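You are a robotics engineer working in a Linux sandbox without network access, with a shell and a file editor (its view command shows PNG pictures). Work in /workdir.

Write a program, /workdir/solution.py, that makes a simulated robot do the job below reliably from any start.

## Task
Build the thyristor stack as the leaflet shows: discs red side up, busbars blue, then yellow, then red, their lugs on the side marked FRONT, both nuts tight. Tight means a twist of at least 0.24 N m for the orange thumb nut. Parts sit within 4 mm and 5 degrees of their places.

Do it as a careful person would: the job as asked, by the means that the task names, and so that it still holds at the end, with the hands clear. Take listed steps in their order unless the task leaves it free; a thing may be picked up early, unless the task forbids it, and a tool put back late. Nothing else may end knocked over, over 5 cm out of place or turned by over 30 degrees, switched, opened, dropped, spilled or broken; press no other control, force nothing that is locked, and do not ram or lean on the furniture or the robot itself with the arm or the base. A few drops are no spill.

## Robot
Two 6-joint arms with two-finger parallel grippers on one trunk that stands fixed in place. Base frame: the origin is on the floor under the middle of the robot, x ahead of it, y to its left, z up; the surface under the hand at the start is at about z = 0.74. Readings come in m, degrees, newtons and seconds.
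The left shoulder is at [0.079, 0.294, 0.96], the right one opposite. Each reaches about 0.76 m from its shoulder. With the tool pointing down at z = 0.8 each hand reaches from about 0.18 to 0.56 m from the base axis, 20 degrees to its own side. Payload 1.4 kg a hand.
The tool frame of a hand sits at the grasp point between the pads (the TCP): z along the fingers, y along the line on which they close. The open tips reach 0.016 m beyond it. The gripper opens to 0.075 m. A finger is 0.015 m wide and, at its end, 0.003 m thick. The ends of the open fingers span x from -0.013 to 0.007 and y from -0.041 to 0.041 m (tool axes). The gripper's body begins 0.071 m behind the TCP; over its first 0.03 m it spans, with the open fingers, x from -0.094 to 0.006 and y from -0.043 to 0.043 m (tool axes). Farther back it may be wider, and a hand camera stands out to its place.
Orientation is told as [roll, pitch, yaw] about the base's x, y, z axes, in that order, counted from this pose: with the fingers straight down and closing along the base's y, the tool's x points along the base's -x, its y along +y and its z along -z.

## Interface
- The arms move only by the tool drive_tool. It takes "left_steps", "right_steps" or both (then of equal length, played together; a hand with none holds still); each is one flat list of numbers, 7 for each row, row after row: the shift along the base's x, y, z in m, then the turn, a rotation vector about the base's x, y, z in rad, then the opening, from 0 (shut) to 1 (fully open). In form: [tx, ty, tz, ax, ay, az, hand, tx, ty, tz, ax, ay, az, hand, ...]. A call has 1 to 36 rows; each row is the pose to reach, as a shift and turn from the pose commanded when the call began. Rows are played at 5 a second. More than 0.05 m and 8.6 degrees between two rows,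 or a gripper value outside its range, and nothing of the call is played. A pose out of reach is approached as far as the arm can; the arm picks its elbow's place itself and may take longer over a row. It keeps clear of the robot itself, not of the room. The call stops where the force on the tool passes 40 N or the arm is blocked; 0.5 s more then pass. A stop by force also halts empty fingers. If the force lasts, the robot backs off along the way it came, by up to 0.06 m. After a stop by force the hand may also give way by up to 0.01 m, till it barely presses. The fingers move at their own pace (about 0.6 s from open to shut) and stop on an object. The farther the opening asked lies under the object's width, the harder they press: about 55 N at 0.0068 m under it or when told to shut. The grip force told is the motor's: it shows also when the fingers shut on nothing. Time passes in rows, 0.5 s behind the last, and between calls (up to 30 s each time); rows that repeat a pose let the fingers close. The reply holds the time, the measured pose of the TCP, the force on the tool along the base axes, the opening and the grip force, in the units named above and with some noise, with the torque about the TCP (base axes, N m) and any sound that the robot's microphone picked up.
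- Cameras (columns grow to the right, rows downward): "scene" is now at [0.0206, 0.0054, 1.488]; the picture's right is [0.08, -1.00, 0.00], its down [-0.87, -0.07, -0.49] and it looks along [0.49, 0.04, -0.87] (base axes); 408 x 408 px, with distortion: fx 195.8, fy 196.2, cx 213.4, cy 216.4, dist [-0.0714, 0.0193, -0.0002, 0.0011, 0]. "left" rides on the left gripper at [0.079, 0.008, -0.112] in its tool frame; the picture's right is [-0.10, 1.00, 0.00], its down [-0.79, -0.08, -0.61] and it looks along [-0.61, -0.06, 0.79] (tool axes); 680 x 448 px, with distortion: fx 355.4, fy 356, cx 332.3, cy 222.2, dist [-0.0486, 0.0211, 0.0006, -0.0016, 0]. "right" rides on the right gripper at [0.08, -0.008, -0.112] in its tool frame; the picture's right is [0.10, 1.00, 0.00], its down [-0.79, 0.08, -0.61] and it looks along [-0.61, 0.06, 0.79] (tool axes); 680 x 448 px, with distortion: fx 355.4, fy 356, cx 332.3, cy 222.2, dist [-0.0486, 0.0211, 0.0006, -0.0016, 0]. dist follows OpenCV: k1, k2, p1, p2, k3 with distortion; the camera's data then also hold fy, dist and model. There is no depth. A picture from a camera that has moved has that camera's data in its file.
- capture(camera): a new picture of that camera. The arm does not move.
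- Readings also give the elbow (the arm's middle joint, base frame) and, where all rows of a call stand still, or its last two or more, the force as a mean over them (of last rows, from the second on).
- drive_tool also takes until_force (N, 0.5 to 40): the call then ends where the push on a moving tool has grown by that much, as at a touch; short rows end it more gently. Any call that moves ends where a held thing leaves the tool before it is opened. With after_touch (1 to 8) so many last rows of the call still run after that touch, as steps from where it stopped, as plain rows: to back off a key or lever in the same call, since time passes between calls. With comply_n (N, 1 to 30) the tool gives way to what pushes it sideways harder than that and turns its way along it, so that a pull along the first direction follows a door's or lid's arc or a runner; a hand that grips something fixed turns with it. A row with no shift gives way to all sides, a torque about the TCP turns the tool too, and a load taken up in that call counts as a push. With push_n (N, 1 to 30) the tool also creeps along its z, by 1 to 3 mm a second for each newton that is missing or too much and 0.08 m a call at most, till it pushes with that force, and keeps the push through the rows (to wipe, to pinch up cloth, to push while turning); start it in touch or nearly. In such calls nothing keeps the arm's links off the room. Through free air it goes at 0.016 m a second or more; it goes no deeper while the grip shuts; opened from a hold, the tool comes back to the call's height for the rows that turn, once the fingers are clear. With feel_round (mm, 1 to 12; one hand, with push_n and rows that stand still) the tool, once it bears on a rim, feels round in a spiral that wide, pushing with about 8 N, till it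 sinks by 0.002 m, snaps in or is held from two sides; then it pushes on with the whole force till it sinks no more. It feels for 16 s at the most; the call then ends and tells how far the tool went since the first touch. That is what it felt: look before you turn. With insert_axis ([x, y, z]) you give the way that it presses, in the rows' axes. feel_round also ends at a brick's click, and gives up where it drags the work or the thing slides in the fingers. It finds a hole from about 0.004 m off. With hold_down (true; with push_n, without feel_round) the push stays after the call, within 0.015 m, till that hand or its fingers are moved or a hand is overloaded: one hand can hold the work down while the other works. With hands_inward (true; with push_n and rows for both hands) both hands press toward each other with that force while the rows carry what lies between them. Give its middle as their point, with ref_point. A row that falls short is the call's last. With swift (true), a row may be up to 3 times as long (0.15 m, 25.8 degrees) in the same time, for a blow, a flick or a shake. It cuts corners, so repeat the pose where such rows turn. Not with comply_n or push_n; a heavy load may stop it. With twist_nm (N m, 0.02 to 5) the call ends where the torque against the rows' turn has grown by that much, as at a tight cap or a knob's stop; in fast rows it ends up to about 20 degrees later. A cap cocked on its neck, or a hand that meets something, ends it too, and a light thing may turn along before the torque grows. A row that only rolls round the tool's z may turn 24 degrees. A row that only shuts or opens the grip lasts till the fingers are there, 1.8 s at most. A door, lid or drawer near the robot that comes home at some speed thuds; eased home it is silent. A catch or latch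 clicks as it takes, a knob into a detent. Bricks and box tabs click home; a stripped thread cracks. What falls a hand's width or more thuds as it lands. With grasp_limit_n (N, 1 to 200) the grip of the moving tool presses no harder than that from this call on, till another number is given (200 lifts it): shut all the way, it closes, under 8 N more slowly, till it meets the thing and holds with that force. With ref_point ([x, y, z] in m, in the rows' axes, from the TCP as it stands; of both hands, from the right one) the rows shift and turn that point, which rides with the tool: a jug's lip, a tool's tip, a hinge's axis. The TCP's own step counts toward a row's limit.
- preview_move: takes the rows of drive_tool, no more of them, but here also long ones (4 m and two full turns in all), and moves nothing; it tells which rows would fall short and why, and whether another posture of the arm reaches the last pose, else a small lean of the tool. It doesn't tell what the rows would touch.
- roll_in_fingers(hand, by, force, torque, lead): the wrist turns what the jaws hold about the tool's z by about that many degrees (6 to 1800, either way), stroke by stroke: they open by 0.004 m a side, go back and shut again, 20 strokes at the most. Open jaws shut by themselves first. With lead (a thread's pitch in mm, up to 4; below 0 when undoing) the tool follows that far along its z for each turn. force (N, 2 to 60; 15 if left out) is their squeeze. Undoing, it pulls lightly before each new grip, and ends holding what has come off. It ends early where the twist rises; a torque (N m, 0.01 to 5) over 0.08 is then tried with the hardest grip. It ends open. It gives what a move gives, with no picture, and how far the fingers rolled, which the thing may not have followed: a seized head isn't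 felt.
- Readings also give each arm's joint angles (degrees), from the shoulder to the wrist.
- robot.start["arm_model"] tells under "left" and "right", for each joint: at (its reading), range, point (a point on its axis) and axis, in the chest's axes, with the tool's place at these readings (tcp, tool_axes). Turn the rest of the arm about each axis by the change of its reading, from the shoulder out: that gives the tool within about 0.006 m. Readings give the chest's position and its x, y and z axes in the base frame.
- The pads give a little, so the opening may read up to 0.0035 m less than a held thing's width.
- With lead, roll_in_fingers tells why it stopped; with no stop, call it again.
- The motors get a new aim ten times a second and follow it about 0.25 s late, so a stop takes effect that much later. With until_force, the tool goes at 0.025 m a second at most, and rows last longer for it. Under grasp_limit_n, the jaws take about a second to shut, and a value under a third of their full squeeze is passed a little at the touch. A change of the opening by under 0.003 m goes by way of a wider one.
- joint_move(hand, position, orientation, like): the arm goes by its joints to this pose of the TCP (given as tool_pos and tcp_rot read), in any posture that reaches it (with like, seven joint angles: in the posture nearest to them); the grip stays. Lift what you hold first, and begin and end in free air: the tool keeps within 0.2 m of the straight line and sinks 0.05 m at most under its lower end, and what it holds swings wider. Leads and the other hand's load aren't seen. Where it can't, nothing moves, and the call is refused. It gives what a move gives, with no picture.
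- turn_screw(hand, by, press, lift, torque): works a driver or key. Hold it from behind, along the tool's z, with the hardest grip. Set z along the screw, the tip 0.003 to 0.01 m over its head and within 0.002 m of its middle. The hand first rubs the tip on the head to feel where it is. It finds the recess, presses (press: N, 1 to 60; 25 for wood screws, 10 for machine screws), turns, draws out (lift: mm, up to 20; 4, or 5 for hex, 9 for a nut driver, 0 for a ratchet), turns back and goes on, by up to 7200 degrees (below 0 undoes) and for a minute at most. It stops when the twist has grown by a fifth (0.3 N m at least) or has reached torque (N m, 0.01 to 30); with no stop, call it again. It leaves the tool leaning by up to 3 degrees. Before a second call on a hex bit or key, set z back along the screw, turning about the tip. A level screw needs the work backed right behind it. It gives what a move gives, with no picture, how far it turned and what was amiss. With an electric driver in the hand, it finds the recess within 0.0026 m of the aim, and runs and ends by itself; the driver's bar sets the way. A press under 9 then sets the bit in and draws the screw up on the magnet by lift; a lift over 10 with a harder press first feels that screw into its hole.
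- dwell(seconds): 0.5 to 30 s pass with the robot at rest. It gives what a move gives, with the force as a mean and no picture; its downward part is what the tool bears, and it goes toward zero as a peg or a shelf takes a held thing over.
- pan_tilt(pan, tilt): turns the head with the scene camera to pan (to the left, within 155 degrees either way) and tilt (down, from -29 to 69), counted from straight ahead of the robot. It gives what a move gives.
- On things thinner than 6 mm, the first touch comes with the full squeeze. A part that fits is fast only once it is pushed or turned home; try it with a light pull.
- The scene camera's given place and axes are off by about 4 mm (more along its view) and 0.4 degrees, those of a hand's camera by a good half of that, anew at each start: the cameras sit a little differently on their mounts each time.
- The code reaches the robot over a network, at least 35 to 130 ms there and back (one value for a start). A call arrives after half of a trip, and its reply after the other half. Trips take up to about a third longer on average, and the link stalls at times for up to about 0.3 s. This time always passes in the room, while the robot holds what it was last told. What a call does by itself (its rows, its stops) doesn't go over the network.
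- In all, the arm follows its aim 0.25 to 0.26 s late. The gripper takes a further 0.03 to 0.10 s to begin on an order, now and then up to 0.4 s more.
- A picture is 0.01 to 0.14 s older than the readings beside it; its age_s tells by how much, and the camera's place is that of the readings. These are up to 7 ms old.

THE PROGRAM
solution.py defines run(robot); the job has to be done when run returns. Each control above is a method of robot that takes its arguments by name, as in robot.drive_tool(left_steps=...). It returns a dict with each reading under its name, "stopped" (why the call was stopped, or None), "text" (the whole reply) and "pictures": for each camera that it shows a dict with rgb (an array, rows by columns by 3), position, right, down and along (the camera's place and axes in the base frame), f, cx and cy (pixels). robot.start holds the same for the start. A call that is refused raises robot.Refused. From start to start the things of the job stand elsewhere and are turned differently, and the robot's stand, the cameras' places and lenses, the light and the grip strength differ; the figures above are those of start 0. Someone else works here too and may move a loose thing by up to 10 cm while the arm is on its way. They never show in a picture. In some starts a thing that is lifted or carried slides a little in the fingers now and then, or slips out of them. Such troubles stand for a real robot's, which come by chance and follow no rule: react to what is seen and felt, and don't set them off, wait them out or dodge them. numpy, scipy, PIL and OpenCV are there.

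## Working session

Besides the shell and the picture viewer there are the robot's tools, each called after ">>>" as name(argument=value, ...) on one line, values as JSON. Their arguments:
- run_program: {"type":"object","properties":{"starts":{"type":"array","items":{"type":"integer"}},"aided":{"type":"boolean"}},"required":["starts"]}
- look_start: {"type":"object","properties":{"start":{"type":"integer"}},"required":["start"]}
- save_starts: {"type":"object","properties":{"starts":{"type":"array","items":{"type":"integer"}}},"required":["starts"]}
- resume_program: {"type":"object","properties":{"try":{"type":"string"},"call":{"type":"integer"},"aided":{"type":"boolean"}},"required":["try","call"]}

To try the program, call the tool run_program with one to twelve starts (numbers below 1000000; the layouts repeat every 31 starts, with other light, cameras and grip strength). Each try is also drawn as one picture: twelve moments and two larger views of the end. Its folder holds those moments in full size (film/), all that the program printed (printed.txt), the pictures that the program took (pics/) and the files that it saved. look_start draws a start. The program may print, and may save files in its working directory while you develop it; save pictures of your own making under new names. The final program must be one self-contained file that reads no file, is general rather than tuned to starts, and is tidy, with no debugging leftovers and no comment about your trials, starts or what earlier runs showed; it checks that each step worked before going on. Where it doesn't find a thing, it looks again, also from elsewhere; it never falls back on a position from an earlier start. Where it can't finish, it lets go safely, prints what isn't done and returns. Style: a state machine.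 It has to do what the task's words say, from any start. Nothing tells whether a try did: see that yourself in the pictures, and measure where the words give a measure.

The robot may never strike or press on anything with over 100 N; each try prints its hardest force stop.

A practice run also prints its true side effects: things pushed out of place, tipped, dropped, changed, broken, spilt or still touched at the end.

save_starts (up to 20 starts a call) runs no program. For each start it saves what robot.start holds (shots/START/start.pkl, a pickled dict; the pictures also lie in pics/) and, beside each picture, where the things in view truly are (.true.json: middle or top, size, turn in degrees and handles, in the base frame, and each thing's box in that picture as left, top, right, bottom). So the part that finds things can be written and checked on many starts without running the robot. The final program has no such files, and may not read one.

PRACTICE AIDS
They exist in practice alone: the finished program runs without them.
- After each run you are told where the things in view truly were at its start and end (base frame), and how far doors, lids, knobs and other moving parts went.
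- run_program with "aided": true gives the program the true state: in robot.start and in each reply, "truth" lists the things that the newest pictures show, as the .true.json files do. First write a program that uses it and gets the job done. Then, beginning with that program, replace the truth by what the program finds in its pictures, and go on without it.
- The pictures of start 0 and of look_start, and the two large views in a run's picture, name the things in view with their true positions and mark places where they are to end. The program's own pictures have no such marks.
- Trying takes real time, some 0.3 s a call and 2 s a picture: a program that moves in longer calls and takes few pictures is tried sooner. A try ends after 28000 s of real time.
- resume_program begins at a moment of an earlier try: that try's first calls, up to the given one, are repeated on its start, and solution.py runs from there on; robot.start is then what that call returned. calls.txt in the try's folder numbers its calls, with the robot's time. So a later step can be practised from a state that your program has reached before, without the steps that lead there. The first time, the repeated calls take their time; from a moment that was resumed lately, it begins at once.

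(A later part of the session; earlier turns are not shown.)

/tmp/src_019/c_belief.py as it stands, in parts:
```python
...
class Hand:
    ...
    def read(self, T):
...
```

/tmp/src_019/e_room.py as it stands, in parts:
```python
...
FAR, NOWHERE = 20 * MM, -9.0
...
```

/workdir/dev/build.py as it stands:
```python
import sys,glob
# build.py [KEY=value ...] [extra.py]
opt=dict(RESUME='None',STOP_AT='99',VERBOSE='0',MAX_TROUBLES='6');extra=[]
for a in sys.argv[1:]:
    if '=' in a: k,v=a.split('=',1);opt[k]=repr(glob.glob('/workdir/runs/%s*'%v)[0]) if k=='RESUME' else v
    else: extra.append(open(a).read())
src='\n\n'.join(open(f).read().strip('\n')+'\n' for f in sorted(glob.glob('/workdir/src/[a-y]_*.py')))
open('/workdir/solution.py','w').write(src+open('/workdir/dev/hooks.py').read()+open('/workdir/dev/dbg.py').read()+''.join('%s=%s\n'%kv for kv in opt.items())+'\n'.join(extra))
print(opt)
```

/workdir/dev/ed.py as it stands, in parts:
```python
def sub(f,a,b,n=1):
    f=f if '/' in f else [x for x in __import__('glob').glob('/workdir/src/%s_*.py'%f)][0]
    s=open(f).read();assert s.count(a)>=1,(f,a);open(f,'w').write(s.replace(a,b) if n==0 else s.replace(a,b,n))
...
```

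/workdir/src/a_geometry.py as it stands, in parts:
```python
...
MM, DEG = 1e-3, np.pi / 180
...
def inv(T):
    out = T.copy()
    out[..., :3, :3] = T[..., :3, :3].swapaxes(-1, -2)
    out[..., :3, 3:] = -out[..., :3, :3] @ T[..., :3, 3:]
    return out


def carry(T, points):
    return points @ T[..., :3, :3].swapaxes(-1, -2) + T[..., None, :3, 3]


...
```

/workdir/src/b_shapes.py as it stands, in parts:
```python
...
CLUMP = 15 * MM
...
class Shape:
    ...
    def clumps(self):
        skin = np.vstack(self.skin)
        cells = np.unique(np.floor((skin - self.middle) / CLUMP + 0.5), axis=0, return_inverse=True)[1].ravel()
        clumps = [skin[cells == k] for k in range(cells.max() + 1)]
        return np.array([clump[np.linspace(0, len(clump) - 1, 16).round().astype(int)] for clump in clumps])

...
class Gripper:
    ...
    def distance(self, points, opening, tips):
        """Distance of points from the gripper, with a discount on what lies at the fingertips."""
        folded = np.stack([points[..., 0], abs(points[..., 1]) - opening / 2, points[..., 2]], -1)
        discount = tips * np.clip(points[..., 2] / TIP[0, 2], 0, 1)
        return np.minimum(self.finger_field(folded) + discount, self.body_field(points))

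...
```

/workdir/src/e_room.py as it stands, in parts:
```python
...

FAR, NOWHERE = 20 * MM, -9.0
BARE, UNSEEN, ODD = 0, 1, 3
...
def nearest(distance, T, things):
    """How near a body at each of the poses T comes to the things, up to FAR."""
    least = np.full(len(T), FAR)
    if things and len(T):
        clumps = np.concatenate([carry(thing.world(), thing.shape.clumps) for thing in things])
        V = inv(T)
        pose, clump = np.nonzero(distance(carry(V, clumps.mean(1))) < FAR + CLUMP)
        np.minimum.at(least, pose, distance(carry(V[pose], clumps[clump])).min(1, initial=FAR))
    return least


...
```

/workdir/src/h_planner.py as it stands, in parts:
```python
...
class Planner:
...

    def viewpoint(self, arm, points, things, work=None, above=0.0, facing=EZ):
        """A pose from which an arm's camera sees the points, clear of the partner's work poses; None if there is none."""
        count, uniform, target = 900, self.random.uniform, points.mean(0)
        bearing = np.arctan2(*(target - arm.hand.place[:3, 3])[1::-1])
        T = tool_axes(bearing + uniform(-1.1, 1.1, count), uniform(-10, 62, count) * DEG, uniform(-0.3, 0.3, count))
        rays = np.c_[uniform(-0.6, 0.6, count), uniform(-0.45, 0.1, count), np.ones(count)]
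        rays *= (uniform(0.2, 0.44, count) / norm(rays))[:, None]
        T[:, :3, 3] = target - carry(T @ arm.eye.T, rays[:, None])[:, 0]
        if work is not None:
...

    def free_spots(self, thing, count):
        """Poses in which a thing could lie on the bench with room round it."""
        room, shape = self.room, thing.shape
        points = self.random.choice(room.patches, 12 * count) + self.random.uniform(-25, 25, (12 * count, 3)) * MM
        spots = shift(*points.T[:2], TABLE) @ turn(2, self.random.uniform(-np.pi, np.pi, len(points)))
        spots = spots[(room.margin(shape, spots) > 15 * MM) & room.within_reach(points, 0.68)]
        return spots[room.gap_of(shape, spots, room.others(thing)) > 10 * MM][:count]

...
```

```bash
cd /workdir; cat dev/hooks.py dev/dbg.py; cat dev/mock.py dev/mockdrop.py dev/scene.py
```

```text
# ======== development hooks
import pickle,io,os,time,glob,json,traceback
np.set_printoptions(precision=1,suppress=True,linewidth=220)
class Spy:
    def __init__(s,robot,n=0):
        s.r=robot;s.n=n;s.start=robot.start;s.Refused=robot.Refused;s.truth=[];s.last=None
    def __getattr__(s,name):
        f=getattr(s.r,name)
        def call(**kw):
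            s.n+=1;r=f(**kw)
            if name=='capture': s.truth=r.get('truth') or []
            else: s.last=r
            for k in r:
                if 'out of reach' in k: log(JOB,'  !!',k,r[k])
            if r.get('stopped'): log(JOB,'  STOP',r['stopped'])
            t=r.get('text','')
            for key in('ound','hear','thud','click','crack'):
                i=t.find(key)
                if i>=0 and name!='capture': log(JOB,'  !!',t[max(0,i-10):i+70].replace('\n',' '));break
            return r
        return call
LOGFILE=[]
def log(job,*a):
    line=' '.join(map(str,('#%d'%job.robot.n,*a)));LOGFILE.append(line+'\n')
    if a[0] in('TROUBLE','FINISH','GIVE_UP'): print(line,flush=True)
def BENCH(job): return job.foot.T if not job.foot.lost() else turn(2,-135*DEG)
JOB=None
def truth_err(job,thing):
    c=thing.middle() if 'busbar' in thing.shape.name else carry(thing.world(),np.array([[0,0,thing.shape.middle[2]]]))[0]
    ts=[t for t in job.robot.truth if truth_name(t)==thing.shape.name]
    if not ts: return ''
    t=min(ts,key=lambda t:norm(t['centre']-c));return 'true-est %s tilt %s'%((t['centre']-c)@BENCH(job)[:3,:3]*1e3,t['tilt'])+(' z %s yaw %s'%(t['foot_top_z'][0],t['yaw']) if 'nut' in t['name'] else '')
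_look=Eyes.look
def look(self,arm):
    job=JOB;fits={};_fit=Eyes.fit
    def fit(s,a,thing,*k,**kw):
        fits[thing]=_fit(s,a,thing,*k,**kw);return fits[thing]
    lost=set(job.room.lost());Eyes.fit=fit;before=arm.hand.frames(arm.hand.q)[6];q=arm.hand.q
    try: seen=_look(self,arm)
    finally: Eyes.fit=_fit
    im=canvas(arm.picture)
    for f in fits.values():
        if f.count: draw_fit(im,arm.picture,f)
    cv2.imwrite('dbg_%03d.jpg'%job.robot.n,im[::-1,::-1],[1,85])
    th=job.move.thing if job.move else None
    o=' '.join('%s!%.2f/%d/%.0f'%(t.shape.name[:4],f.share,f.count,f.surprise) for t,f in fits.items() if t not in seen and f.count>=20)
    x=''
    if th in fits: x='| %s %.2f/%d/%.0f %s'%(th.shape.name[:4],fits[th].share,fits[th].count,fits[th].surprise,truth_err(job,th))
    if th is not None and th.parent is job.move.arm.hand: x+=' inhand %s'%(step_between(np.eye(4),job.move.grip@th.T)*U)
    x+=''.join(' LOST '+t.shape.name for t in set(job.room.lost())-lost)
    log(job,' look',arm.side[0],'seen',len(seen),'innov %.1f'%(norm(arm.hand.frames(q)[6][:3,3]-before[:3,3])*1e3),o,x)
    return seen
Eyes.look=look
_find=Eyes.find
def find(self,arm,thing):
    a=thing.world();r=_find(self,arm,thing)
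    if r: log(JOB,' found',thing.shape.name,'moved %.0f'%(norm((thing.world()-a)[:2,3])*1e3) if a[2,3]>0 else '',truth_err(JOB,thing))
    return r
Eyes.find=find
_lettered=Eyes.lettered
def lettered(self,arm,points):
    r=_lettered(self,arm,points);p=carry(inv(arm.eye.world()),points);shown=arm.picture.shows(p,self.blockers(arm,self.room.others()))
    if shown.any(): log(JOB,' lettered',r,'shown %.2f'%shown.mean(),np.percentile(sample(arm.picture.smooth,arm.picture.project(p[shown])[None])[0,:,0],[15,50,85]))
    return r
Eyes.lettered=lettered
_look_round=Eyes.look_round
def look_round(self,arm):
    _look_round(self,arm);room=self.room;B=inv(BENCH(JOB));c=carry(B@room.mat.T,room.mat.shape.corners)[:,:2];L=B@room.leaflet.T
    log(JOB,' room mat',c.min(0)*1e3,c.max(0)*1e3,'leaflet',L[:3,3]*1e3,round(yaw_of(L)/DEG),'lost',[t.shape.name for t in room.lost()],'owed',(room.looks_owed()>0).sum(),'odd',((room.looks_owed()>0)&(room.worth==ODD)).sum())
Eyes.look_round=look_round
_settle=Arm.settle
def settle(self,T,tol,*a,**k):
    n=JOB.robot.n;m=_settle(self,T,tol,*a,**k)
    if VERBOSE: log(JOB,' settle',self.side[0],'%d calls miss %.1f'%(JOB.robot.n-n,m*1e3),'trim',self.trim/DEG)
    return m
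Arm.settle=settle
_follow=Arm.follow
def follow(self,way,pace=1.0,**k):
    _follow(self,way,pace,**k)
    if VERBOSE: log(JOB,' follow',self.side[0],len(way),'miss',(self.hand.world()[:3,3]-way[-1][:3,3])@BENCH(JOB)[:3,:3]*1e3,'dq',(self.hand.q-self.aim)/DEG)
Arm.follow=follow
_play=Arm.play;PLAYS=[]
def play(self,joints,*a,**k):
    q0=self.hand.q;r=_play(self,joints,*a,**k)
    PLAYS.append(dict(n=JOB.robot.n,side=self.side,q0=q0,q=self.hand.q,aim=self.aim,cmd=unchain(inv(self.hand.place)@self.command),trim=self.trim,lead=self.lead,rows=len(joints),held=self.held and self.held.shape.name,give=self.give(self.aim,self.force),force=self.force,op=self.opening))
    return r
Arm.play=play
_wiggle=Job.wiggle
def wiggle(self,arm,place,radius):
    a=(inv(place)@arm.held.world());_wiggle(self,arm,place,radius);b=(inv(place)@arm.held.world())
    log(self,' wiggle %.1f'%(radius*1e3),step_between(np.eye(4),a)*U,'->',step_between(np.eye(4),b)*U)
Job.wiggle=wiggle
_twist=Job.twist
def twist(self,turns,grip,torque,press=0.0):
    arm=self.move.arm;info=[];pl=arm.play
    def play(joints,*a,**k):
        r=pl(joints,*a,**k);L=self.robot.last
        if 'twist_nm' in k and L: info.append('lag %s F %s T %s op %.1f/%.0fN'%(step_between(arm.aimed(),arm.hand.world())*U,L[arm.side+'_ft_force'],L[arm.side+'_ft_torque'],arm.opening*1e3,L[arm.side+'_grip_force']))
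        return r
    arm.play=play
    try: r=_twist(self,turns,grip,torque,press)
    finally: del arm.play
    log(self,' twist',grip,'z %.1f gap %.1f'%(self.move.thing.T[2,3]*1e3,self.over_bar(self.move.thing)*1e3),r and round(r/DEG,1),*info);return r
Job.twist=twist
def lean_of(g): return round(np.degrees(np.arctan2(g[:2,2]@-g[:2,0]/max(norm(g[:2,0]),1e-9),-g[2,2])))
def tilt_of(T): return np.degrees(np.arccos(np.clip(T[2,2],-1,1)))
def describe(job):
    m=job.move;B=inv(BENCH(job));f=lambda T:'%s/%.0f'%(((B@T)[:2,3]*1e3).round(),yaw_of(B@T)/DEG)
    if isinstance(m,Haul): return '%s %s cost %.1f from %s to %s joints %s'%(m.thing.shape.name+('' if m.hooked else ' SHOVE way %s tilt %.0f'%((B[:3,:3]@m.way*1e3).round(),tilt_of(m.thing.world()))),m.arm.side,m.cost,f(m.thing.world()),f(trailed(m.thing.world()@m.twin,m.way)),m.arm.hand.joints(m.thing.world()@m.twin@m.tool)[0]/DEG)
    return '%s %s cost %.1f lean %d at %s w%.0f from %s to %s'%(m.thing.shape.name,m.arm.side,m.cost,lean_of(m.grip),(carry(m.grip,PAD)[0]*1e3).round(),m.width*1e3,f(m.thing.world()),'STACK tilt %.0f z %.0f'%(np.degrees(np.arccos(min(1,m.goal[2,2]))),(m.goal[2,3]-TABLE)*1e3) if m.final else f(m.goal)+('' if m.hold else ' RIGHT tilt %.0f -> %.0f fall %.0f'%(tilt_of(m.thing.world()),tilt_of(m.goal),(carry(m.goal,m.thing.shape.corners)[:,2].min()-TABLE)*1e3)))
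def persistent(job):
    ids={id(job.robot):'robot'};objs={'robot':job.robot}
    for k,v in list(job.shapes.items())+[(a.side,a.gripper) for a in job.arms]+[(k,v) for k,v in globals().items() if isinstance(v,type) and v.__module__==Job.__module__]:
        ids[id(v)]=k;objs[k]=v
    return ids,objs
def save(job,state):
    ids,_=persistent(job)
    class P(pickle.Pickler):
        def persistent_id(s,o): return ids.get(id(o))
    pics=[a.picture for a in job.arms]
    for a in job.arms:
        p=Picture.__new__(Picture);p.__dict__={k:v for k,v in a.picture.__dict__.items() if np.size(v)<100};a.picture=p
    with open('ck_%03d_%s.pkl'%(job.robot.n,state.__name__),'wb') as f: P(f).dump((job.__dict__,state.__name__))
    for a,p in zip(job.arms,pics): a.picture=p
def load(robot,path):
    job=Job.__new__(Job);objs=dict(robot=robot,left=Gripper(1),right=Gripper(-1),**SHAPES)
    class Up(pickle.Unpickler):
        def persistent_load(s,k): return objs[k] if k in objs else globals()[k]
    job.__dict__,name=Up(open(path,'rb')).load();return job,getattr(job,name)
def run(robot):
    global JOB,SHAPES
    SHAPES=all_shapes();t0=time.time()
    if RESUME:
        spy=Spy(robot,int(os.path.basename(RESUME).split('_')[1]));job,state=load(spy,RESUME)
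    else:
        job=Job(Spy(robot));state=job.survey
    JOB=job;troubles=0
    if 'experiment' in globals(): state=experiment(job,state)
    while state:
        log(job,state.__name__.upper(),'%.0fs'%(time.time()-t0),describe(job) if state.__name__ in('fetch','haul') else '')
        if job.robot.n and hasattr(job,state.__name__): save(job,state)
        if state.__name__=='choose' and len(job.stack)>STOP_AT: break
        try: state=state()
        except Trouble as e:
            log(job,'TROUBLE',e);troubles+=1
            if troubles>MAX_TROUBLES: break
            state=job.react(e)
        except Exception:
            print(traceback.format_exc());break
    if PLAYS: pickle.dump(PLAYS,open('plays.pkl','wb'))
    if LOGFILE: open('log.txt','w').write(''.join(LOGFILE))
np.set_printoptions(precision=2,suppress=True,linewidth=200)
U=np.array([1e3]*3+[1/DEG]*3)
def truth_pose(t):
    T=turn(2,t['yaw']*DEG);T[:3,3]=np.array(t['centre'])-T[:3,:3]@[0,-.0178 if 'tipped' in t['name'] else 0,0];T[2,3]=t['foot_top_z'][0];return T
def truth_name(t):
    n=t['name']
    return n.replace('-tipped','') if 'tipped' in n else {'stack foot':'foot','brown insulator':'insulator','disc thyristor':'disc','orange thumb nut':'thumb nut'}.get(n,n)
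def canvas(pic,sc=2): return cv2.resize(np.clip(pic.rgb,0,255).astype(np.uint8)[:,:,::-1],None,fx=sc,fy=sc,interpolation=cv2.INTER_CUBIC)
def dots(im,uv,col,sc=2,r=13):
    for u in uv:
        if abs(u).max()<5000: cv2.circle(im,tuple(np.int32(((u+.5)*sc-.5)*16)),r,col,-1,16,4)
def draw_fit(im,pic,f,sc=2):
    if f.count:
        uv=pic.project(carry(f.T,f.edges[:,:3]));dots(im,uv[f.matched],(0,255,0),sc);dots(im,uv[~f.matched],(255,0,255),sc)
def merged_truth(n):
    out=[]
    for f in sorted(glob.glob(f'/workdir/shots/{n}/pics/*.true.json')):
        for t in json.load(open(f))['things']:
            if not any(u['name']==t['name'] and np.linalg.norm(np.subtract(t['centre'],u['centre']))<.01 for u in out): out.append(t)
    return out
def all_shapes():
    return {s.name:s for s in[foot_shape(),rest_shape(),block_shape(),insulator_shape(),disc_shape(),bar_shape(),nut_shape(),busbar_shape('blue',-22),busbar_shape('yellow',0),busbar_shape('red',22)]}
def truth_pose(t):
    T=turn(2,t['yaw']*DEG);c=np.array(t['centre']);bus='tipped' in t['name']
    if t['tilt'] and bus:
        # the direction of the tilt is not told: take the one that best gives the told heights
        s=SHAPES[truth_name(t)];a=np.arange(72)*5*DEG;R=turn(2,a)@turn(0,t['tilt']*DEG)@turn(2,-a)@T
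        R[:,:3,3]=c-R[:,:3,:3]@s.middle;z=carry(R,s.corners)[:,:,2];zb=carry(R,box_corners(s.corners.min(0),s.corners.max(0)))[:,:,2]
        return R[(abs(z.min(1)-t['foot_top_z'][0])+abs(z.max(1)-t['foot_top_z'][1])).argmin()]
    T[:3,3]=c-T[:3,:3]@[0,-.0178 if bus else 0,0];T[2,3]=t['foot_top_z'][0];return T
# offline run of the planner with perfect execution:  mock.py start...
import sys,pickle,glob,subprocess,os
exec(open('/workdir/solution.py').read())
RESUME=None;VERBOSE=0;MAX_TROUBLES=3
class Robot:
    class Refused(Exception): pass
    def __init__(s,n):
        s.start=pickle.load(open(f'/workdir/shots/{n}/start.pkl','rb'));s.tr=merged_truth(n);s.state=dict(s.start)
        if n==12: s.tr.append(dict(name='stack foot',centre=[.544,-.021,.83],yaw=-135,tilt=0,foot_top_z=[.74,.9]))
    def capture(s,camera): return s.start
    def pan_tilt(s,**k): return dict(s.state,stopped=None)
    def drive_tool(s,**kw): return dict(s.state,stopped=None)
ROWS=[0]
def _p(self,joints,opening=None,force=None,**o):
    JOB.robot.n+=1;ROWS[0]+=len(joints)
    assert self.hand.joints(self.hand.frames(joints)[:,6],0,5*DEG)[1].all(),'rows out of reach'
    self.aim=self.hand.q=joints[-1]
    if opening is not None:
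        self.asked=self.opening=np.ravel(opening)[-1]
        m=JOB.move
        if self.asked==0 and m and m.arm is self and len(joints)==1 and hasattr(m,'grip') and length(self.aimed(),m.thing.world()@m.grip)<.2: self.opening=m.width
def play(self,joints,opening=None,force=None,**o):
    _p(self,joints,opening,force)
    if o.get('grasp_limit_n',200)<200 and self.asked==0: self.opening=.031
    if o.get('twist_nm',0)>.3: self.aim=self.hand.q=joints[2];return 'twist'
Arm.play=play
def look(self,arm):
    JOB.robot.n+=1;tr=JOB.robot.r.tr;V=inv(arm.eye.world())
    for t in list(tr):
        if truth_name(t) not in SHAPES: continue
        T=truth_pose(t);sh=SHAPES[truth_name(t)]
        p=carry(V@T,sh.spots[:,:3])
        if arm.picture.shows(p,self.blockers(arm,[])).mean()>.85 and norm(p).max()<.65:
            th=[x for x in self.room.lost() if x.shape.name==sh.name][0];self.belief.put(th,T,spread(1,1,1,1));th.met=True;tr[:]=[u for u in tr if u is not t]
    return self.room.others()
Eyes.look=look
Eyes.lettered=lambda s,arm,points:True if arm.picture.shows(carry(inv(arm.eye.world()),points),s.blockers(arm,s.room.others())).mean()>.5 else None
def look_round(self,arm):
    self.look(arm);room=self.room;points = carry(inv(arm.eye.world()), room.patches + 0.025 * EZ)
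    room.worth[arm.picture.shows(points, self.blockers(arm, room.others())) & (norm(points) < 0.45)]=BARE
Eyes.look_round=look_round
_fl=Eyes.find_leaflet
def fl(self,data):
    if not _fl(self,data):
        F=truth_pose([t for t in JOB.robot.r.tr if t['name']=='stack foot'][0]);self.belief.put(self.room.leaflet,F@shift(0,.28,0),spread(1,1,1,1))
    return True
Eyes.find_leaflet=fl
_save=save;save=lambda *a:0
COUNT={}
def log(job,*a):
    if a[0].isupper(): COUNT[a[0]]=COUNT.get(a[0],0)+1
    if a[0] in('TROUBLE','GIVE_UP') or len(sys.argv)==2 and a[0].isupper(): print(' ',*a,flush=True)
_route=Planner.route
def route(self,arm,goal,opening):
    try: return _route(self,arm,goal,opening)
    except Trouble:
        ends=np.array([arm.aimed(),goal]);B=inv(BENCH(JOB))
        print('   route fails: held',arm.held and arm.held.shape.name,'ends',(B@ends)[:,:3,3]*1e3,'gaps',self.gaps(arm,ends,opening)*1e3,'q',arm.hand.joints(ends)[0]/DEG,'apart',apart(balls(arm.hand.frames(arm.hand.joints(ends)[0])),arm.partner.balls())*1e3,'partner',(B@arm.partner.aimed())[:3,3]*1e3);raise
Planner.route=route
for n in map(int,sys.argv[1:]):
    ROWS[0]=0;COUNT.clear();t0=time.time();print('start',n,flush=True);run(Robot(n));print('  calls',JOB.robot.n,'rows',ROWS[0],'stack',len(JOB.stack)-1,*['%s %d'%(k.lower(),COUNT.get(k,0)) for k in('SEARCH','HAUL','SET_ASIDE')],'%.0fs'%(time.time()-t0),flush=True)
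# planner stress test: every part is dropped once and comes to lie any way.  mockdrop.py seed start...
src=open('/workdir/dev/mock.py').read();seed=int(__import__('sys').argv.pop(1))
exec(src[:src.index('for n in map(int,sys.argv[1:]):')])
MAX_TROUBLES=200;RNG=np.random.default_rng(seed)
_tp=truth_pose
truth_pose=lambda t:t['T'] if 'T' in t else _tp(t)
STABLE={'insulator':[0,90],'disc':[0,180,95],'cooling block':[0,180,90],'clamp bar':[0,90],'thumb nut':[0,180,38],'busbar':[0,-161]}
def stable(name): return STABLE['busbar' if 'busbar' in name else name]
def ground(shape,T):
    T=T.copy();T[2,3]+=TABLE-carry(T,shape.corners)[:,2].min();return T
def fallen(thing,at):
    room=JOB.room;sh=thing.shape;others=room.others(thing);kind=RNG.random();rolls=stable(sh.name)
    roll=0 if kind<.45 else RNG.choice(rolls[1:]) if kind<.75 else RNG.choice(rolls[:2])%180*0
    for k in range(3000):
        T=turn(2,RNG.uniform(-3.2,3.2))@turn(0,roll*DEG);lean=kind>=.75 and k<2000
        if lean: T=turn(2,RNG.uniform(-3.2,3.2))@turn(0,RNG.uniform(8,30)*DEG)@T
        T[:2,3]=at[:2]-carry(T,sh.middle[None])[0,:2]+RNG.normal(size=2)*(.015+k*3e-5);T=ground(sh,T)
        g=room.gap_of(sh,T[None],others)[0]
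        if room.margin(sh,T)>0 and g>0 and (g<2e-3 or not lean): return T,'roll %d lean %d gap %.0f'%(roll,lean,g*1e3)
def topple(thing,T):
    if T[2,2]>np.cos(thing.shape.safe_tilt+5*DEG): roll=0
    else: roll=min(stable(thing.shape.name)[1:],key=lambda r:abs(np.cos(r*DEG)-T[2,2]))
    if roll: return ground(thing.shape,T) if abs(np.cos(roll*DEG)-T[2,2])<.1 else ground(thing.shape,shift(*T[:3,3])@turn(2,yaw_of(T))@turn(0,roll*DEG))
    ax=np.cross(T[:3,2],EZ);U_=stepped(T,np.r_[0,0,0,ax/max(norm(ax),1e-9)*np.arccos(min(T[2,2],1))])
    U_[:2,3]+=(carry(T,thing.shape.middle[None])-carry(U_,thing.shape.middle[None]))[0,:2];return ground(thing.shape,U_)
_lose=Room.lose;NEXT={}
def lose(self,thing):
    T=NEXT.pop(thing,None)
    if T is None and isinstance(JOB.move,Haul) and JOB.move.thing is thing:
        T=thing.world();d=JOB.move.way/norm(JOB.move.way);u=d@T[:3,2];COUNT['SHOVE']=COUNT.get('SHOVE',0)+1
        if abs(T[2,2])<.5 and abs(u)>.5 and RNG.random()<.7: T=stepped(T,np.r_[0,0,0,np.cross(EZ,d)*1.2])
        if not(thing.shape.name==NUT and .7<T[2,2]<.85): T=topple(thing,T)
        T=stepped(T,np.r_[0,0,0,0,0,RNG.normal()*.3])
    if T is None: T=topple(thing,thing.world()) if JOB.move and JOB.move.thing is thing and getattr(JOB.move,'hold',1) is None else thing.world()
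    JOB.robot.r.tr.append(dict(name=thing.shape.name,T=T));_lose(self,thing)
Room.lose=lose
_travel=Job.travel;DROPPED=set();EVENTS=[]
def travel(self,arm,goal,opening=None):
    if arm.held and arm.held not in DROPPED and RNG.random()<.7:
        th=arm.held;DROPPED.add(th);a,b=th.middle(),(goal@th.T)[:3,3];t=RNG.random()**2
        NEXT[th],how=fallen(th,a+t*(b-a));arm.opening=0;B=inv(BENCH(JOB))
        EVENTS.append('%s %s at %s'%(th.shape.name,how,((B@NEXT[th])[:2,3]*1e3).round()));log(self,'DROP',EVENTS[-1])
        raise Trouble('slipped')
    _travel(self,arm,goal,opening)
Job.travel=travel
_react=Job.react;TR=[]
def react(self,t):
    if str(t)!='slipped': TR.append(str(t))
    self.failures+=1;self.planner.whim=min(self.failures,3);return self.recover if self.failures<=5 else None
Job.react=react
_log=log
def log(job,*a):
    if a[0]=='TROUBLE' and len(sys.argv)>2: return
    if a[0] in('BRING','LOWER','CHECK','CHOOSE','RUN_DOWN','RECOVER','AFTER_DROP','SET_ASIDE') and len(sys.argv)==2: return
    _log(job,*a)
Job.reach_nut=lambda self:(self.to_turn.clear(),self.choose)[1]
for n in map(int,sys.argv[1:]):
    RNG=np.random.default_rng(seed*100+n);ROWS[0]=0;COUNT.clear();EVENTS.clear();TR.clear();t0=time.time();run(Robot(n))
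    if len(JOB.stack)<14:
        JOB.robot.n=n+100*seed;_save(JOB,JOB.choose)
    print('start',n,'calls',JOB.robot.n,'stack',len(JOB.stack)-1,'drops',len(EVENTS),*['%s %d'%(k.lower(),COUNT.get(k,0)) for k in('SEARCH','HAUL','SHOVE','SET_ASIDE')],'%.0fs'%(time.time()-t0),set(TR) or '',EVENTS[-1] if len(JOB.stack)<14 else '',flush=True)
# top views of mock checkpoints: scene.py ck...
import sys
exec(open('/workdir/solution.py').read())
SHAPES=all_shapes()
class R0:
    n=0;truth=[]
def topview(job,moves=()):
    B=inv(BENCH(job));im=np.full((560,620,3),(70,110,70),np.uint8);px=lambda P:np.int32((carry(B,P)[:,:2]*[1e3,-1e3]+[310,290]))
    col={'foot':(120,80,40),'busbar rest':(90,160,210),'cooling block':(200,200,200),'disc':(60,60,220),'insulator':(40,70,120),'clamp bar':(40,160,170),'thumb nut':(0,140,255),'blue busbar':(255,80,0),'yellow busbar':(0,230,230),'red busbar':(0,0,255),'leaflet':(255,255,255)}
    cv2.polylines(im,[cv2.convexHull(px(carry(job.room.mat.T,job.room.mat.shape.corners)))],1,(0,0,0),2)
    for t in sorted(job.room.others()+[job.room.leaflet],key=lambda t:t.middle()[2]):
        for h in t.shape.hulls:
            P=cv2.convexHull(px(carry(t.world(),h)));cv2.fillConvexPoly(im,P,col[t.shape.name]);cv2.polylines(im,[P],1,(0,0,0))
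        if t.world()[2,2]<.99: cv2.putText(im,'%.0f'%tilt_of(t.world()),tuple(px(t.middle()[None])[0]),0,.5,(255,0,255),2)
    for a in job.arms:
        s=a.hand.place[:3,3];c=tuple(px(s[None])[0])
        for r in (400,500,600): cv2.circle(im,c,r,(255,255,255) if a.sign>0 else (0,0,0),1)
    for m in moves:
        for p in px(swept(m)): cv2.circle(im,tuple(p),1,(255,255,0),-1)
    return im
if __name__=='__main__':
    ims=[]
    for f in sys.argv[1:]:
        job,_=load(R0(),f);JOB=job;name=LEAFLET[len(job.stack)-1];P=job.planner;mv=[]
        for part in [t for t in job.room.others(*job.stack) if t.shape.name==name]:
            t0=time.time();m=P.right(part);t1=time.time()-t0;t0=time.time();sv=P.shove(part);t2=time.time()-t0;mv+=[x for x in[m or sv] if x]
            job.room.thought_away=[t for t in job.room.others(part,*job.stack) if t.shape.grips];m2=P.right(part);k=len(P.takes(part));job.room.thought_away=[]
            print(f,name,((inv(BENCH(job))@part.world())[:3,3]*1e3).round(),'tilt %.0f'%tilt_of(part.world()),'takes',len(P.takes(part)),'leaves',len(job.leaves(part,job.room.others(part))),'haul',bool(P.haul(part)),'shove',sv and '%.0f'%sv.cost,'%.1fs'%t2,'right',m and '%.0f'%m.cost,'%.1fs'%t1,'| alone: takes',k,'right',m2 and '%.0f'%m2.cost,'detours',job.detours)
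        im=topview(job,mv);cv2.putText(im,f[3:6]+' '+name,(5,20),0,.6,(0,255,255),2);ims.append(im)
    while len(ims)%3: ims.append(ims[0]*0)
    cv2.imwrite('/workdir/m.png',np.vstack([np.hstack(ims[i:i+3]) for i in range(0,len(ims),3)]))
```

```bash
cd /workdir; python3 dev/build.py; mkdir -p /tmp/mk; cd /tmp/mk; rm -f ck_*; export OMP_NUM_THREADS=1 OPENBLAS_NUM_THREADS=1; (timeout 560 python3 /workdir/dev/mockdrop.py 1 1 3 5 7 9 11 13 15 > a.txt 2>&1 &  timeout 560 python3 /workdir/dev/mockdrop.py 1 2 4 6 8 10 14 16 18 > b.txt 2>&1; wait); cat a.txt b.txt | cut -c1-330
```

```text
{'RESUME': 'None', 'STOP_AT': '99', 'VERBOSE': '0', 'MAX_TROUBLES': '6'}
The stack is built, and both nuts are tight.
start 1 calls 642 stack 13 drops 9 search 32 haul 3 shove 1 set_aside 16 79s  
The stack is built, and both nuts are tight.
start 3 calls 652 stack 13 drops 10 search 45 haul 2 shove 0 set_aside 15 71s {'the cooling block is not found'} 
The stack is built, and both nuts are tight.
start 5 calls 659 stack 13 drops 10 search 34 haul 5 shove 2 set_aside 11 45s  
The stack is built, and both nuts are tight.
start 7 calls 657 stack 13 drops 10 search 39 haul 2 shove 1 set_aside 11 49s  
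The stack is built, and both nuts are tight.
start 9 calls 657 stack 13 drops 12 search 33 haul 3 shove 1 set_aside 15 52s  
The stack is built, and both nuts are tight.
start 11 calls 635 stack 13 drops 10 search 36 haul 6 shove 4 set_aside 10 43s  
The stack is built, and both nuts are tight.
start 13 calls 639 stack 13 drops 11 search 31 haul 6 shove 3 set_aside 10 53s  
The stack is built, and both nuts are tight.
start 15 calls 603 stack 13 drops 9 search 26 haul 4 shove 1 set_aside 12 45s  bash:  6787 Killed                     timeout 560 python3 /workdir/dev/mockdrop.py 1 2 4 6 8 10 14 16 18 > b.txt 2>&1
```

```bash
cd /tmp/mk; export OMP_NUM_THREADS=1 OPENBLAS_NUM_THREADS=1; cat > /tmp/mk/mem.py <<'EOF'
import sys,resource,tracemalloc
src=open('/workdir/dev/mockdrop.py').read()
i=src.index('for n in map(int,sys.argv[1:]):',src.index('Job.reach_nut'))
exec(src[:i])
PEAK={}
def wrapm(cls,name):
    f=getattr(cls,name)
    def g(*a,**k):
        before=resource.getrusage(0).ru_maxrss;r=f(*a,**k);after=resource.getrusage(0).ru_maxrss
        if after-before>30000: print('   mem',name,before//1000,'->',after//1000,flush=True)
        return r
    setattr(cls,name,g)
for nm in('gaps','effort','right','shove','haul','free_spots','viewpoint','route'): wrapm(Planner,nm)
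for nm in('gap','gap_of'): wrapm(Room,nm)
exec(src[i:])
print('peak',resource.getrusage(0).ru_maxrss//1000)
EOF
timeout 400 python3 mem.py 1 2 4 6 2>&1 | cut -c1-300; free -m
```

```text
peak 98
               total        used        free      shared  buff/cache   available
Mem:            3984         356        3547          13         301        3627
Swap:              0           0           0
```

```bash
cd /tmp/mk; export OMP_NUM_THREADS=1 OPENBLAS_NUM_THREADS=1; sed -i 's/^src=open/SRC0=open/; s/^i=src.index(\(.*\),src.index/I0=SRC0.index(\1,SRC0.index/; s/exec(src\[:i\])/exec(SRC0[:I0])/; s/exec(src\[i:\])/exec(SRC0[I0:])/' mem.py; timeout 500 python3 mem.py 1 2 4 6 2>&1 | cut -c1-300
```

```text
   mem gap_of 350 -> 461
   mem free_spots 350 -> 461
   mem gap 503 -> 539
   mem shove 472 -> 539
   mem gap 543 -> 1584
   mem shove 543 -> 1584
   mem gap 1584 -> 2669
   mem shove 1584 -> 2669
   mem gap 2671 -> 2756
   mem shove 2671 -> 2756
The stack is built, and both nuts are tight.
start 2 calls 633 stack 13 drops 9 search 29 haul 7 shove 4 set_aside 10 178s {'no way was found to bring the thumb nut to the stack'} 
The stack is built, and both nuts are tight.
start 4 calls 671 stack 13 drops 11 search 38 haul 6 shove 4 set_aside 14 83s  
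The stack is built, and both nuts are tight.
start 6 calls 554 stack 13 drops 9 search 31 haul 1 shove 0 set_aside 11 78s  
peak 2792
```

```bash
cd /workdir; cat dev/ed.py; python3 - <<'EOF'
exec(open('/workdir/dev/ed.py').read())
sub('e','''        V = inv(T)
        pose, clump = np.nonzero(distance(carry(V, clumps.mean(1))) < FAR + CLUMP)
        np.minimum.at(least, pose, distance(carry(V[pose], clumps[clump])).min(1, initial=FAR))
''','''        for first in range(0, len(T), BATCH):
            V = inv(T[first:first + BATCH])
            pose, clump = np.nonzero(distance(carry(V, clumps.mean(1))) < FAR + CLUMP)
            np.minimum.at(least, first + pose, distance(carry(V[pose], clumps[clump])).min(1, initial=FAR))
''')
sub('e','FAR, NOWHERE = 20 * MM, -9.0','FAR, NOWHERE, BATCH = 20 * MM, -9.0, 100')
EOF
python3 dev/build.py; cd /tmp/mk; export OMP_NUM_THREADS=1 OPENBLAS_NUM_THREADS=1;  (timeout 500 python3 mem.py 1 2 8 10 14 16 18 20 22 > a.txt 2>&1 & timeout 500 python3 mem.py 2 19 21 23 25 27 28 30 0 > b.txt 2>&1; wait); cat a.txt b.txt | grep -v 'The stack is' | cut -c1-300
```

```text
def sub(f,a,b,n=1):
    f=f if '/' in f else [x for x in __import__('glob').glob('/workdir/src/%s_*.py'%f)][0]
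    s=open(f).read();assert s.count(a)>=1,(f,a);open(f,'w').write(s.replace(a,b) if n==0 else s.replace(a,b,n))
def cut(f,a,b,new):
    f=f if '/' in f else [x for x in __import__('glob').glob('/workdir/src/%s_*.py'%f)][0]
    s=open(f).read();i=s.index(a);j=s.index(b,i) if b else len(s);open(f,'w').write(s[:i]+new+s[j:])
{'RESUME': 'None', 'STOP_AT': '99', 'VERBOSE': '0', 'MAX_TROUBLES': '6'}
start 2 calls 633 stack 13 drops 9 search 29 haul 7 shove 4 set_aside 10 198s {'no way was found to bring the thumb nut to the stack'} 
start 8 calls 108 stack 4 drops 5 search 46 haul 24 shove 24 set_aside 7 59s {'no way was found to bring the yellow busbar to the stack'} yellow busbar roll -161 lean 0 gap 2 at [108.   9.]
   mem gap 533 -> 602
   mem effort 533 -> 602
   mem haul 533 -> 602
start 10 calls 682 stack 13 drops 9 search 44 haul 4 shove 3 set_aside 15 144s {'the blue busbar is not found'} 
start 14 calls 615 stack 13 drops 9 search 30 haul 3 shove 1 set_aside 10 44s  
   mem right 350 -> 460
start 19 calls 616 stack 13 drops 10 search 35 haul 2 shove 1 set_aside 10 74s  
start 21 calls 684 stack 13 drops 11 search 41 haul 2 shove 0 set_aside 14 75s  
start 23 calls 581 stack 13 drops 10 search 28 haul 3 shove 1 set_aside 8 50s  
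start 25 calls 614 stack 13 drops 11 search 35 haul 3 shove 2 set_aside 8 46s  
   mem right 643 -> 728
start 27 calls 651 stack 13 drops 10 search 33 haul 3 shove 1 set_aside 12 49s  
start 28 calls 672 stack 13 drops 11 search 33 haul 3 shove 0 set_aside 15 49s  
   route fails: held cooling block ends [[ -68.24 -220.51   59.42]
 [  52.22    0.    221.92]] gaps [20.  16.5] q [[ 66.11  66.98  36.88  64.98 -55.96  93.14]
 [ 17.06  -1.   111.34   3.26  22.86 -16.52]] apart [42.79 74.83] partner [ -12.04 -175.42  280.57]
   route fails: held None ends [[ -12.04 -175.42  280.57]
 [ -78.5  -447.59  297.1 ]] gaps [20.   19.07] q [[-35.72  26.41  48.63  81.42 -23.81  49.81]
 [ -6.77 -23.12  94.98  84.45   1.17  -6.67]] apart [38.18 19.07] partner [ -68.24 -220.51   99.42]
   route fails: held None ends [[ -12.04 -175.42  280.57]
 [ -55.37 -470.72  286.97]] gaps [15.36 14.95] q [[-35.72  26.41  48.63  81.42 -23.81  49.81]
 [ -8.39 -30.56 101.14  85.77   1.45  -8.27]] apart [15.36 14.95] partner [ -68.24 -220.51  139.42]
   route fails: held None ends [[ -12.04 -175.42  280.57]
 [ -55.37 -470.72  286.97]] gaps [3.   4.56] q [[-35.72  26.41  48.63  81.42 -23.81  49.81]
 [ -8.39 -30.56 101.14  85.77   1.45  -8.27]] apart [3.   4.56] partner [ -68.24 -220.51  164.42]
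   route fails: held None ends [[ -12.04 -175.42  280.57]
 [ -55.37 -470.72  286.97]] gaps [3.   4.56] q [[-35.72  26.41  48.63  81.42 -23.81  49.81]
 [ -8.39 -30.56 101.14  85.77   1.45  -8.27]] apart [3.   4.56] partner [ -68.24 -220.51  164.42]
start 30 calls 230 stack 2 drops 3 search 12 haul 0 shove 0 set_aside 5 20s {'the left arm finds no free way', 'the right arm finds no free way'} cooling block roll 0 lean 0 gap 16 at [-123. -173.]
start 0 calls 658 stack 13 drops 11 search 33 haul 4 shove 1 set_aside 12 50s  
peak 825
```

```bash
cd /tmp/mk; export OMP_NUM_THREADS=1; ls; rm -f /workdir/m.png; timeout 200 python3 /workdir/dev/scene.py ck_108* ck_230*; timeout 300 python3 /workdir/dev/mockdrop.py 1 8 2>&1 | grep -v SEARCH | tail -50 | cut -c1-220
```

```text
a.txt
all.txt
b.txt
ck_108_choose.pkl
ck_230_choose.pkl
mem.py
ck_108_choose.pkl yellow busbar [ 51. -28.   8.] tilt 161 takes 0 leaves 6 haul False shove 12 1.0s right 18 1.1s | alone: takes 0 right 10 detours 17
ck_230_choose.pkl cooling block [ -86. -171.  147.] tilt 0 takes 97 leaves 5 haul False shove None 0.0s right 8 2.6s | alone: takes 97 right 2 detours 1
ck_230_choose.pkl cooling block [-199.  -85.    0.] tilt 0 takes 11 leaves 5 haul True shove 11 1.6s right 11 1.7s | alone: takes 92 right 4 detours 1
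ck_230_choose.pkl cooling block [-191.    8.    0.] tilt 0 takes 2 leaves 5 haul True shove 16 0.5s right None 0.1s | alone: takes 2 right None detours 1
  FETCH 7s cooling block right cost 7.3 lean 52 at [-48.  -0.  10.] w56 from [-206. -200.]/-174 to STACK tilt 0 z 36
  DROP cooling block roll 180 lean 0 gap 20 at [-184. -198.]
  TROUBLE slipped
  HAUL 9s cooling block SHOVE way [-23.  30.   0.] tilt 180 left cost 14.7 from [-184. -198.]/87 to [-195. -167.]/104 joints [-19.7   41.12 131.23 -68.01   7.18  10.74]
  HAUL 9s cooling block SHOVE way [ 15. -35.   0.] tilt 180 left cost 19.7 from [-212. -162.]/86 to [-210. -194.]/69 joints [-18.81  56.74  73.56 -19.29  12.65   1.45]
  FETCH 11s cooling block right cost 8.4 lean 52 at [-48.   0.  10.] w56 from [-162.  -87.]/175 to STACK tilt 0 z 36
  DROP cooling block roll 0 lean 0 gap 7 at [-148.  -61.]
  TROUBLE slipped
  HAUL 13s cooling block SHOVE way [15. 35.  0.] tilt 180 left cost 11.5 from [-194. -204.]/85 to [-185. -168.]/77 joints [-11.83  39.26 126.09 -60.68  20.01 -14.14]
  FETCH 14s cooling block right cost 8.6 lean 40 at [48. -0. 10.] w56 from [-148.  -61.]/-13 to [-90. 154.]/-19
  HAUL 17s cooling block SHOVE way [23. 30.  0.] tilt 180 left cost 11.2 from [-176. -162.]/58 to [-155. -131.]/56 joints [-16.87  39.92 106.16 -30.28  17.41   7.77]
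  HAUL 18s cooling block SHOVE way [ 5. 38.  0.] tilt 180 left cost 10.8 from [-148. -125.]/56 to [-136.  -92.]/67 joints [-16.01  40.18  88.43   8.47  -6.67  18.63]
  HAUL 19s cooling block SHOVE way [ -6. -48.   0.] tilt 180 left cost 13.9 from [-142.  -80.]/36 to [-157. -103.]/1 joints [-24.6   63.44  48.46  17.09   6.84 -52.22]
  HAUL 19s cooling block SHOVE way [-5. 38.  0.] tilt 180 left cost 11.3 from [-150. -135.]/23 to [-143. -114.]/50 joints [-15.5   47.91 121.04 -72.7  -15.73  17.38]
  HAUL 20s cooling block SHOVE way [  5. -38.   0.] tilt 180 left cost 13.1 from [-156.  -90.]/28 to [-155. -105.]/-4 joints [-27.05  66.84  41.18  20.22   9.76   8.22]
  FETCH 20s cooling block left cost 43.6 lean -162 at [-39.   0.  15.] w56 from [-150. -135.]/20 to [ 201. -172.]/136 RIGHT tilt 180 -> 175 fall 6
  FETCH 23s cooling block right cost 32.7 lean -156 at [ 0.  0. 11.] w56 from [ 201. -172.]/136 to [  58. -115.]/136 RIGHT tilt 175 -> 95 fall 7
  FETCH 27s cooling block left cost 12.3 lean -120 at [ 0. -0. 11.] w56 from [  58. -115.]/136 to [  76. -116.]/-89 RIGHT tilt 95 -> 53 fall 13
  FETCH 28s cooling block right cost 46.1 lean 40 at [24. -0. 10.] w56 from [-90. 154.]/-19 to [186. 198.]/15
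  FETCH 28s cooling block right cost 7.0 lean 56 at [42. -0. 10.] w56 from [186. 198.]/15 to STACK tilt 0 z 36
  FETCH 30s disc left cost 5.2 lean 69 at [0. 0. 8.] w50 from [-102. -167.]/4 to STACK tilt 0 z 58
  DROP disc roll 0 lean 0 gap 3 at [ -92. -121.]
  TROUBLE slipped
  FETCH 33s disc left cost 6.7 lean 69 at [ 0. -0.  8.] w50 from [  58. -175.]/9 to STACK tilt 0 z 58
  FETCH 34s yellow busbar left cost 1.8 lean 48 at [  0. -48.   9.] w18 from [182.  -7.]/-0 to STACK tilt 0 z 79
  DROP yellow busbar roll -161 lean 0 gap 2 at [108.   9.]
  TROUBLE slipped
  FETCH 35s cooling block left cost 2.4 lean 28 at [-0.  0.  9.] w56 from [  80. -108.]/-99 to [  58. -161.]/-100
  HAUL 35s yellow busbar SHOVE way [ -5. -38.   0.] tilt 161 right cost 14.3 from [108.   9.]/-85 to [107. -29.]/-90 joints [ 10.96  33.3  102.15   3.6   12.53 -37.49]
  HAUL 36s yellow busbar SHOVE way [-38. -29.   0.] tilt 161 left cost 8.8 from [102. -37.]/-72 to [ 87. -65.]/-104 joints [-54.91  59.14  63.63  -5.94  -2.86  26.69]
  HAUL 38s yellow busbar SHOVE way [-38.  -5.   0.] tilt 161 right cost 9.4 from [ 58. -71.]/-72 to [ 43. -75.]/-103 joints [ 33.39  28.74 120.68 -20.98 -24.16  19.81]
  HAUL 39s yellow busbar SHOVE way [67.  9.  0.] tilt 161 right cost 9.8 from [ 12. -77.]/-60 to [ 61. -90.]/-20 joints [ 34.28  48.83  73.55  18.22 -12.4    6.16]
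  HAUL 40s yellow busbar SHOVE way [-26.  63.   0.] tilt 161 left cost 8.8 from [ 87. -67.]/-72 to [67. -3.]/-79 joints [-55.05  46.86  91.93 -20.69   4.32  40.31]
  HAUL 42s yellow busbar SHOVE way [-10. -77.   0.] tilt 161 right cost 10.1 from [58.  3.]/-96 to [ 49. -74.]/-97 joints [ 16.74  34.64 116.28 -28.82  15.6  -66.44]
  HAUL 43s yellow busbar SHOVE way [38.  5.  0.] tilt 161 right cost 9.5 from [ 47. -82.]/-99 to [ 62. -80.]/-67 joints [31.63 42.96 81.85 20.56 -3.78 10.08]
  HAUL 44s yellow busbar SHOVE way [-58.   8.   0.] tilt 161 right cost 8.6 from [ 93. -76.]/-83 to [ 67. -78.]/-130 joints [ 25.83  23.23 143.63 -50.88   2.42 -10.28]
  HAUL 45s yellow busbar SHOVE way [44. 18.  0.] tilt 161 left cost 9.0 from [ 27. -67.]/-85 to [ 46. -61.]/-45 joints [-42.7   48.12  81.33  -7.24  -0.7   -1.14]
  HAUL 46s yellow busbar SHOVE way [-9. 67.  0.] tilt 161 left cost 7.8 from [ 79. -46.]/-92 to [82. 19.]/-109 joints [-54.39  48.54  88.13 -18.6   19.19 -10.86]
  HAUL 48s yellow busbar SHOVE way [-13. -97.   0.] tilt 161 right cost 9.0 from [69. 30.]/-98 to [ 56. -68.]/-98 joints [ 10.57  36.6  102.93 -12.59   8.98  -2.3 ]
  HAUL 49s yellow busbar SHOVE way [-38.   5.   0.] tilt 161 right cost 9.5 from [ 55. -76.]/-72 to [ 40. -70.]/-103 joints [ 19.56  26.88 114.89  -6.84  16.42  -2.37]
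  HAUL 50s yellow busbar SHOVE way [72. 30.  0.] tilt 161 left cost 9.5 from [ 10. -70.]/-74 to [ 53. -68.]/-16 joints [-52.22  55.06  73.39  -2.8   29.98  26.7 ]
  HAUL 52s yellow busbar SHOVE way [-10.  77.   0.] tilt 161 right cost 9.0 from [ 89. -37.]/-94 to [96. 36.]/-119 joints [ 26.4   31.87 104.45  11.2  -12.23  60.59]
  HAUL 53s yellow busbar SHOVE way [ 15. -35.   0.] tilt 161 right cost 10.2 from [78. 49.]/-67 to [92. 14.]/-67 joints [10.63 58.17 51.57 45.72  1.27  0.23]
  HAUL 54s yellow busbar SHOVE way [-38. -29.   0.] tilt 161 right cost 8.9 from [95.  6.]/-65 to [ 82. -20.]/-99 joints [  4.23  29.51 113.37 -13.77  14.59   1.73]
  TROUBLE no way was found to bring the yellow busbar to the stack
  TROUBLE no way was found to bring the yellow busbar to the stack
  TROUBLE no way was found to bring the yellow busbar to the stack
  TROUBLE no way was found to bring the yellow busbar to the stack
  TROUBLE no way was found to bring the yellow busbar to the stack
start 8 calls 108 stack 4 drops 5 search 46 haul 24 shove 24 set_aside 0 60s {'no way was found to bring the yellow busbar to the stack'} yellow busbar roll -161 lean 0 gap 2 at [108.   9.]
```

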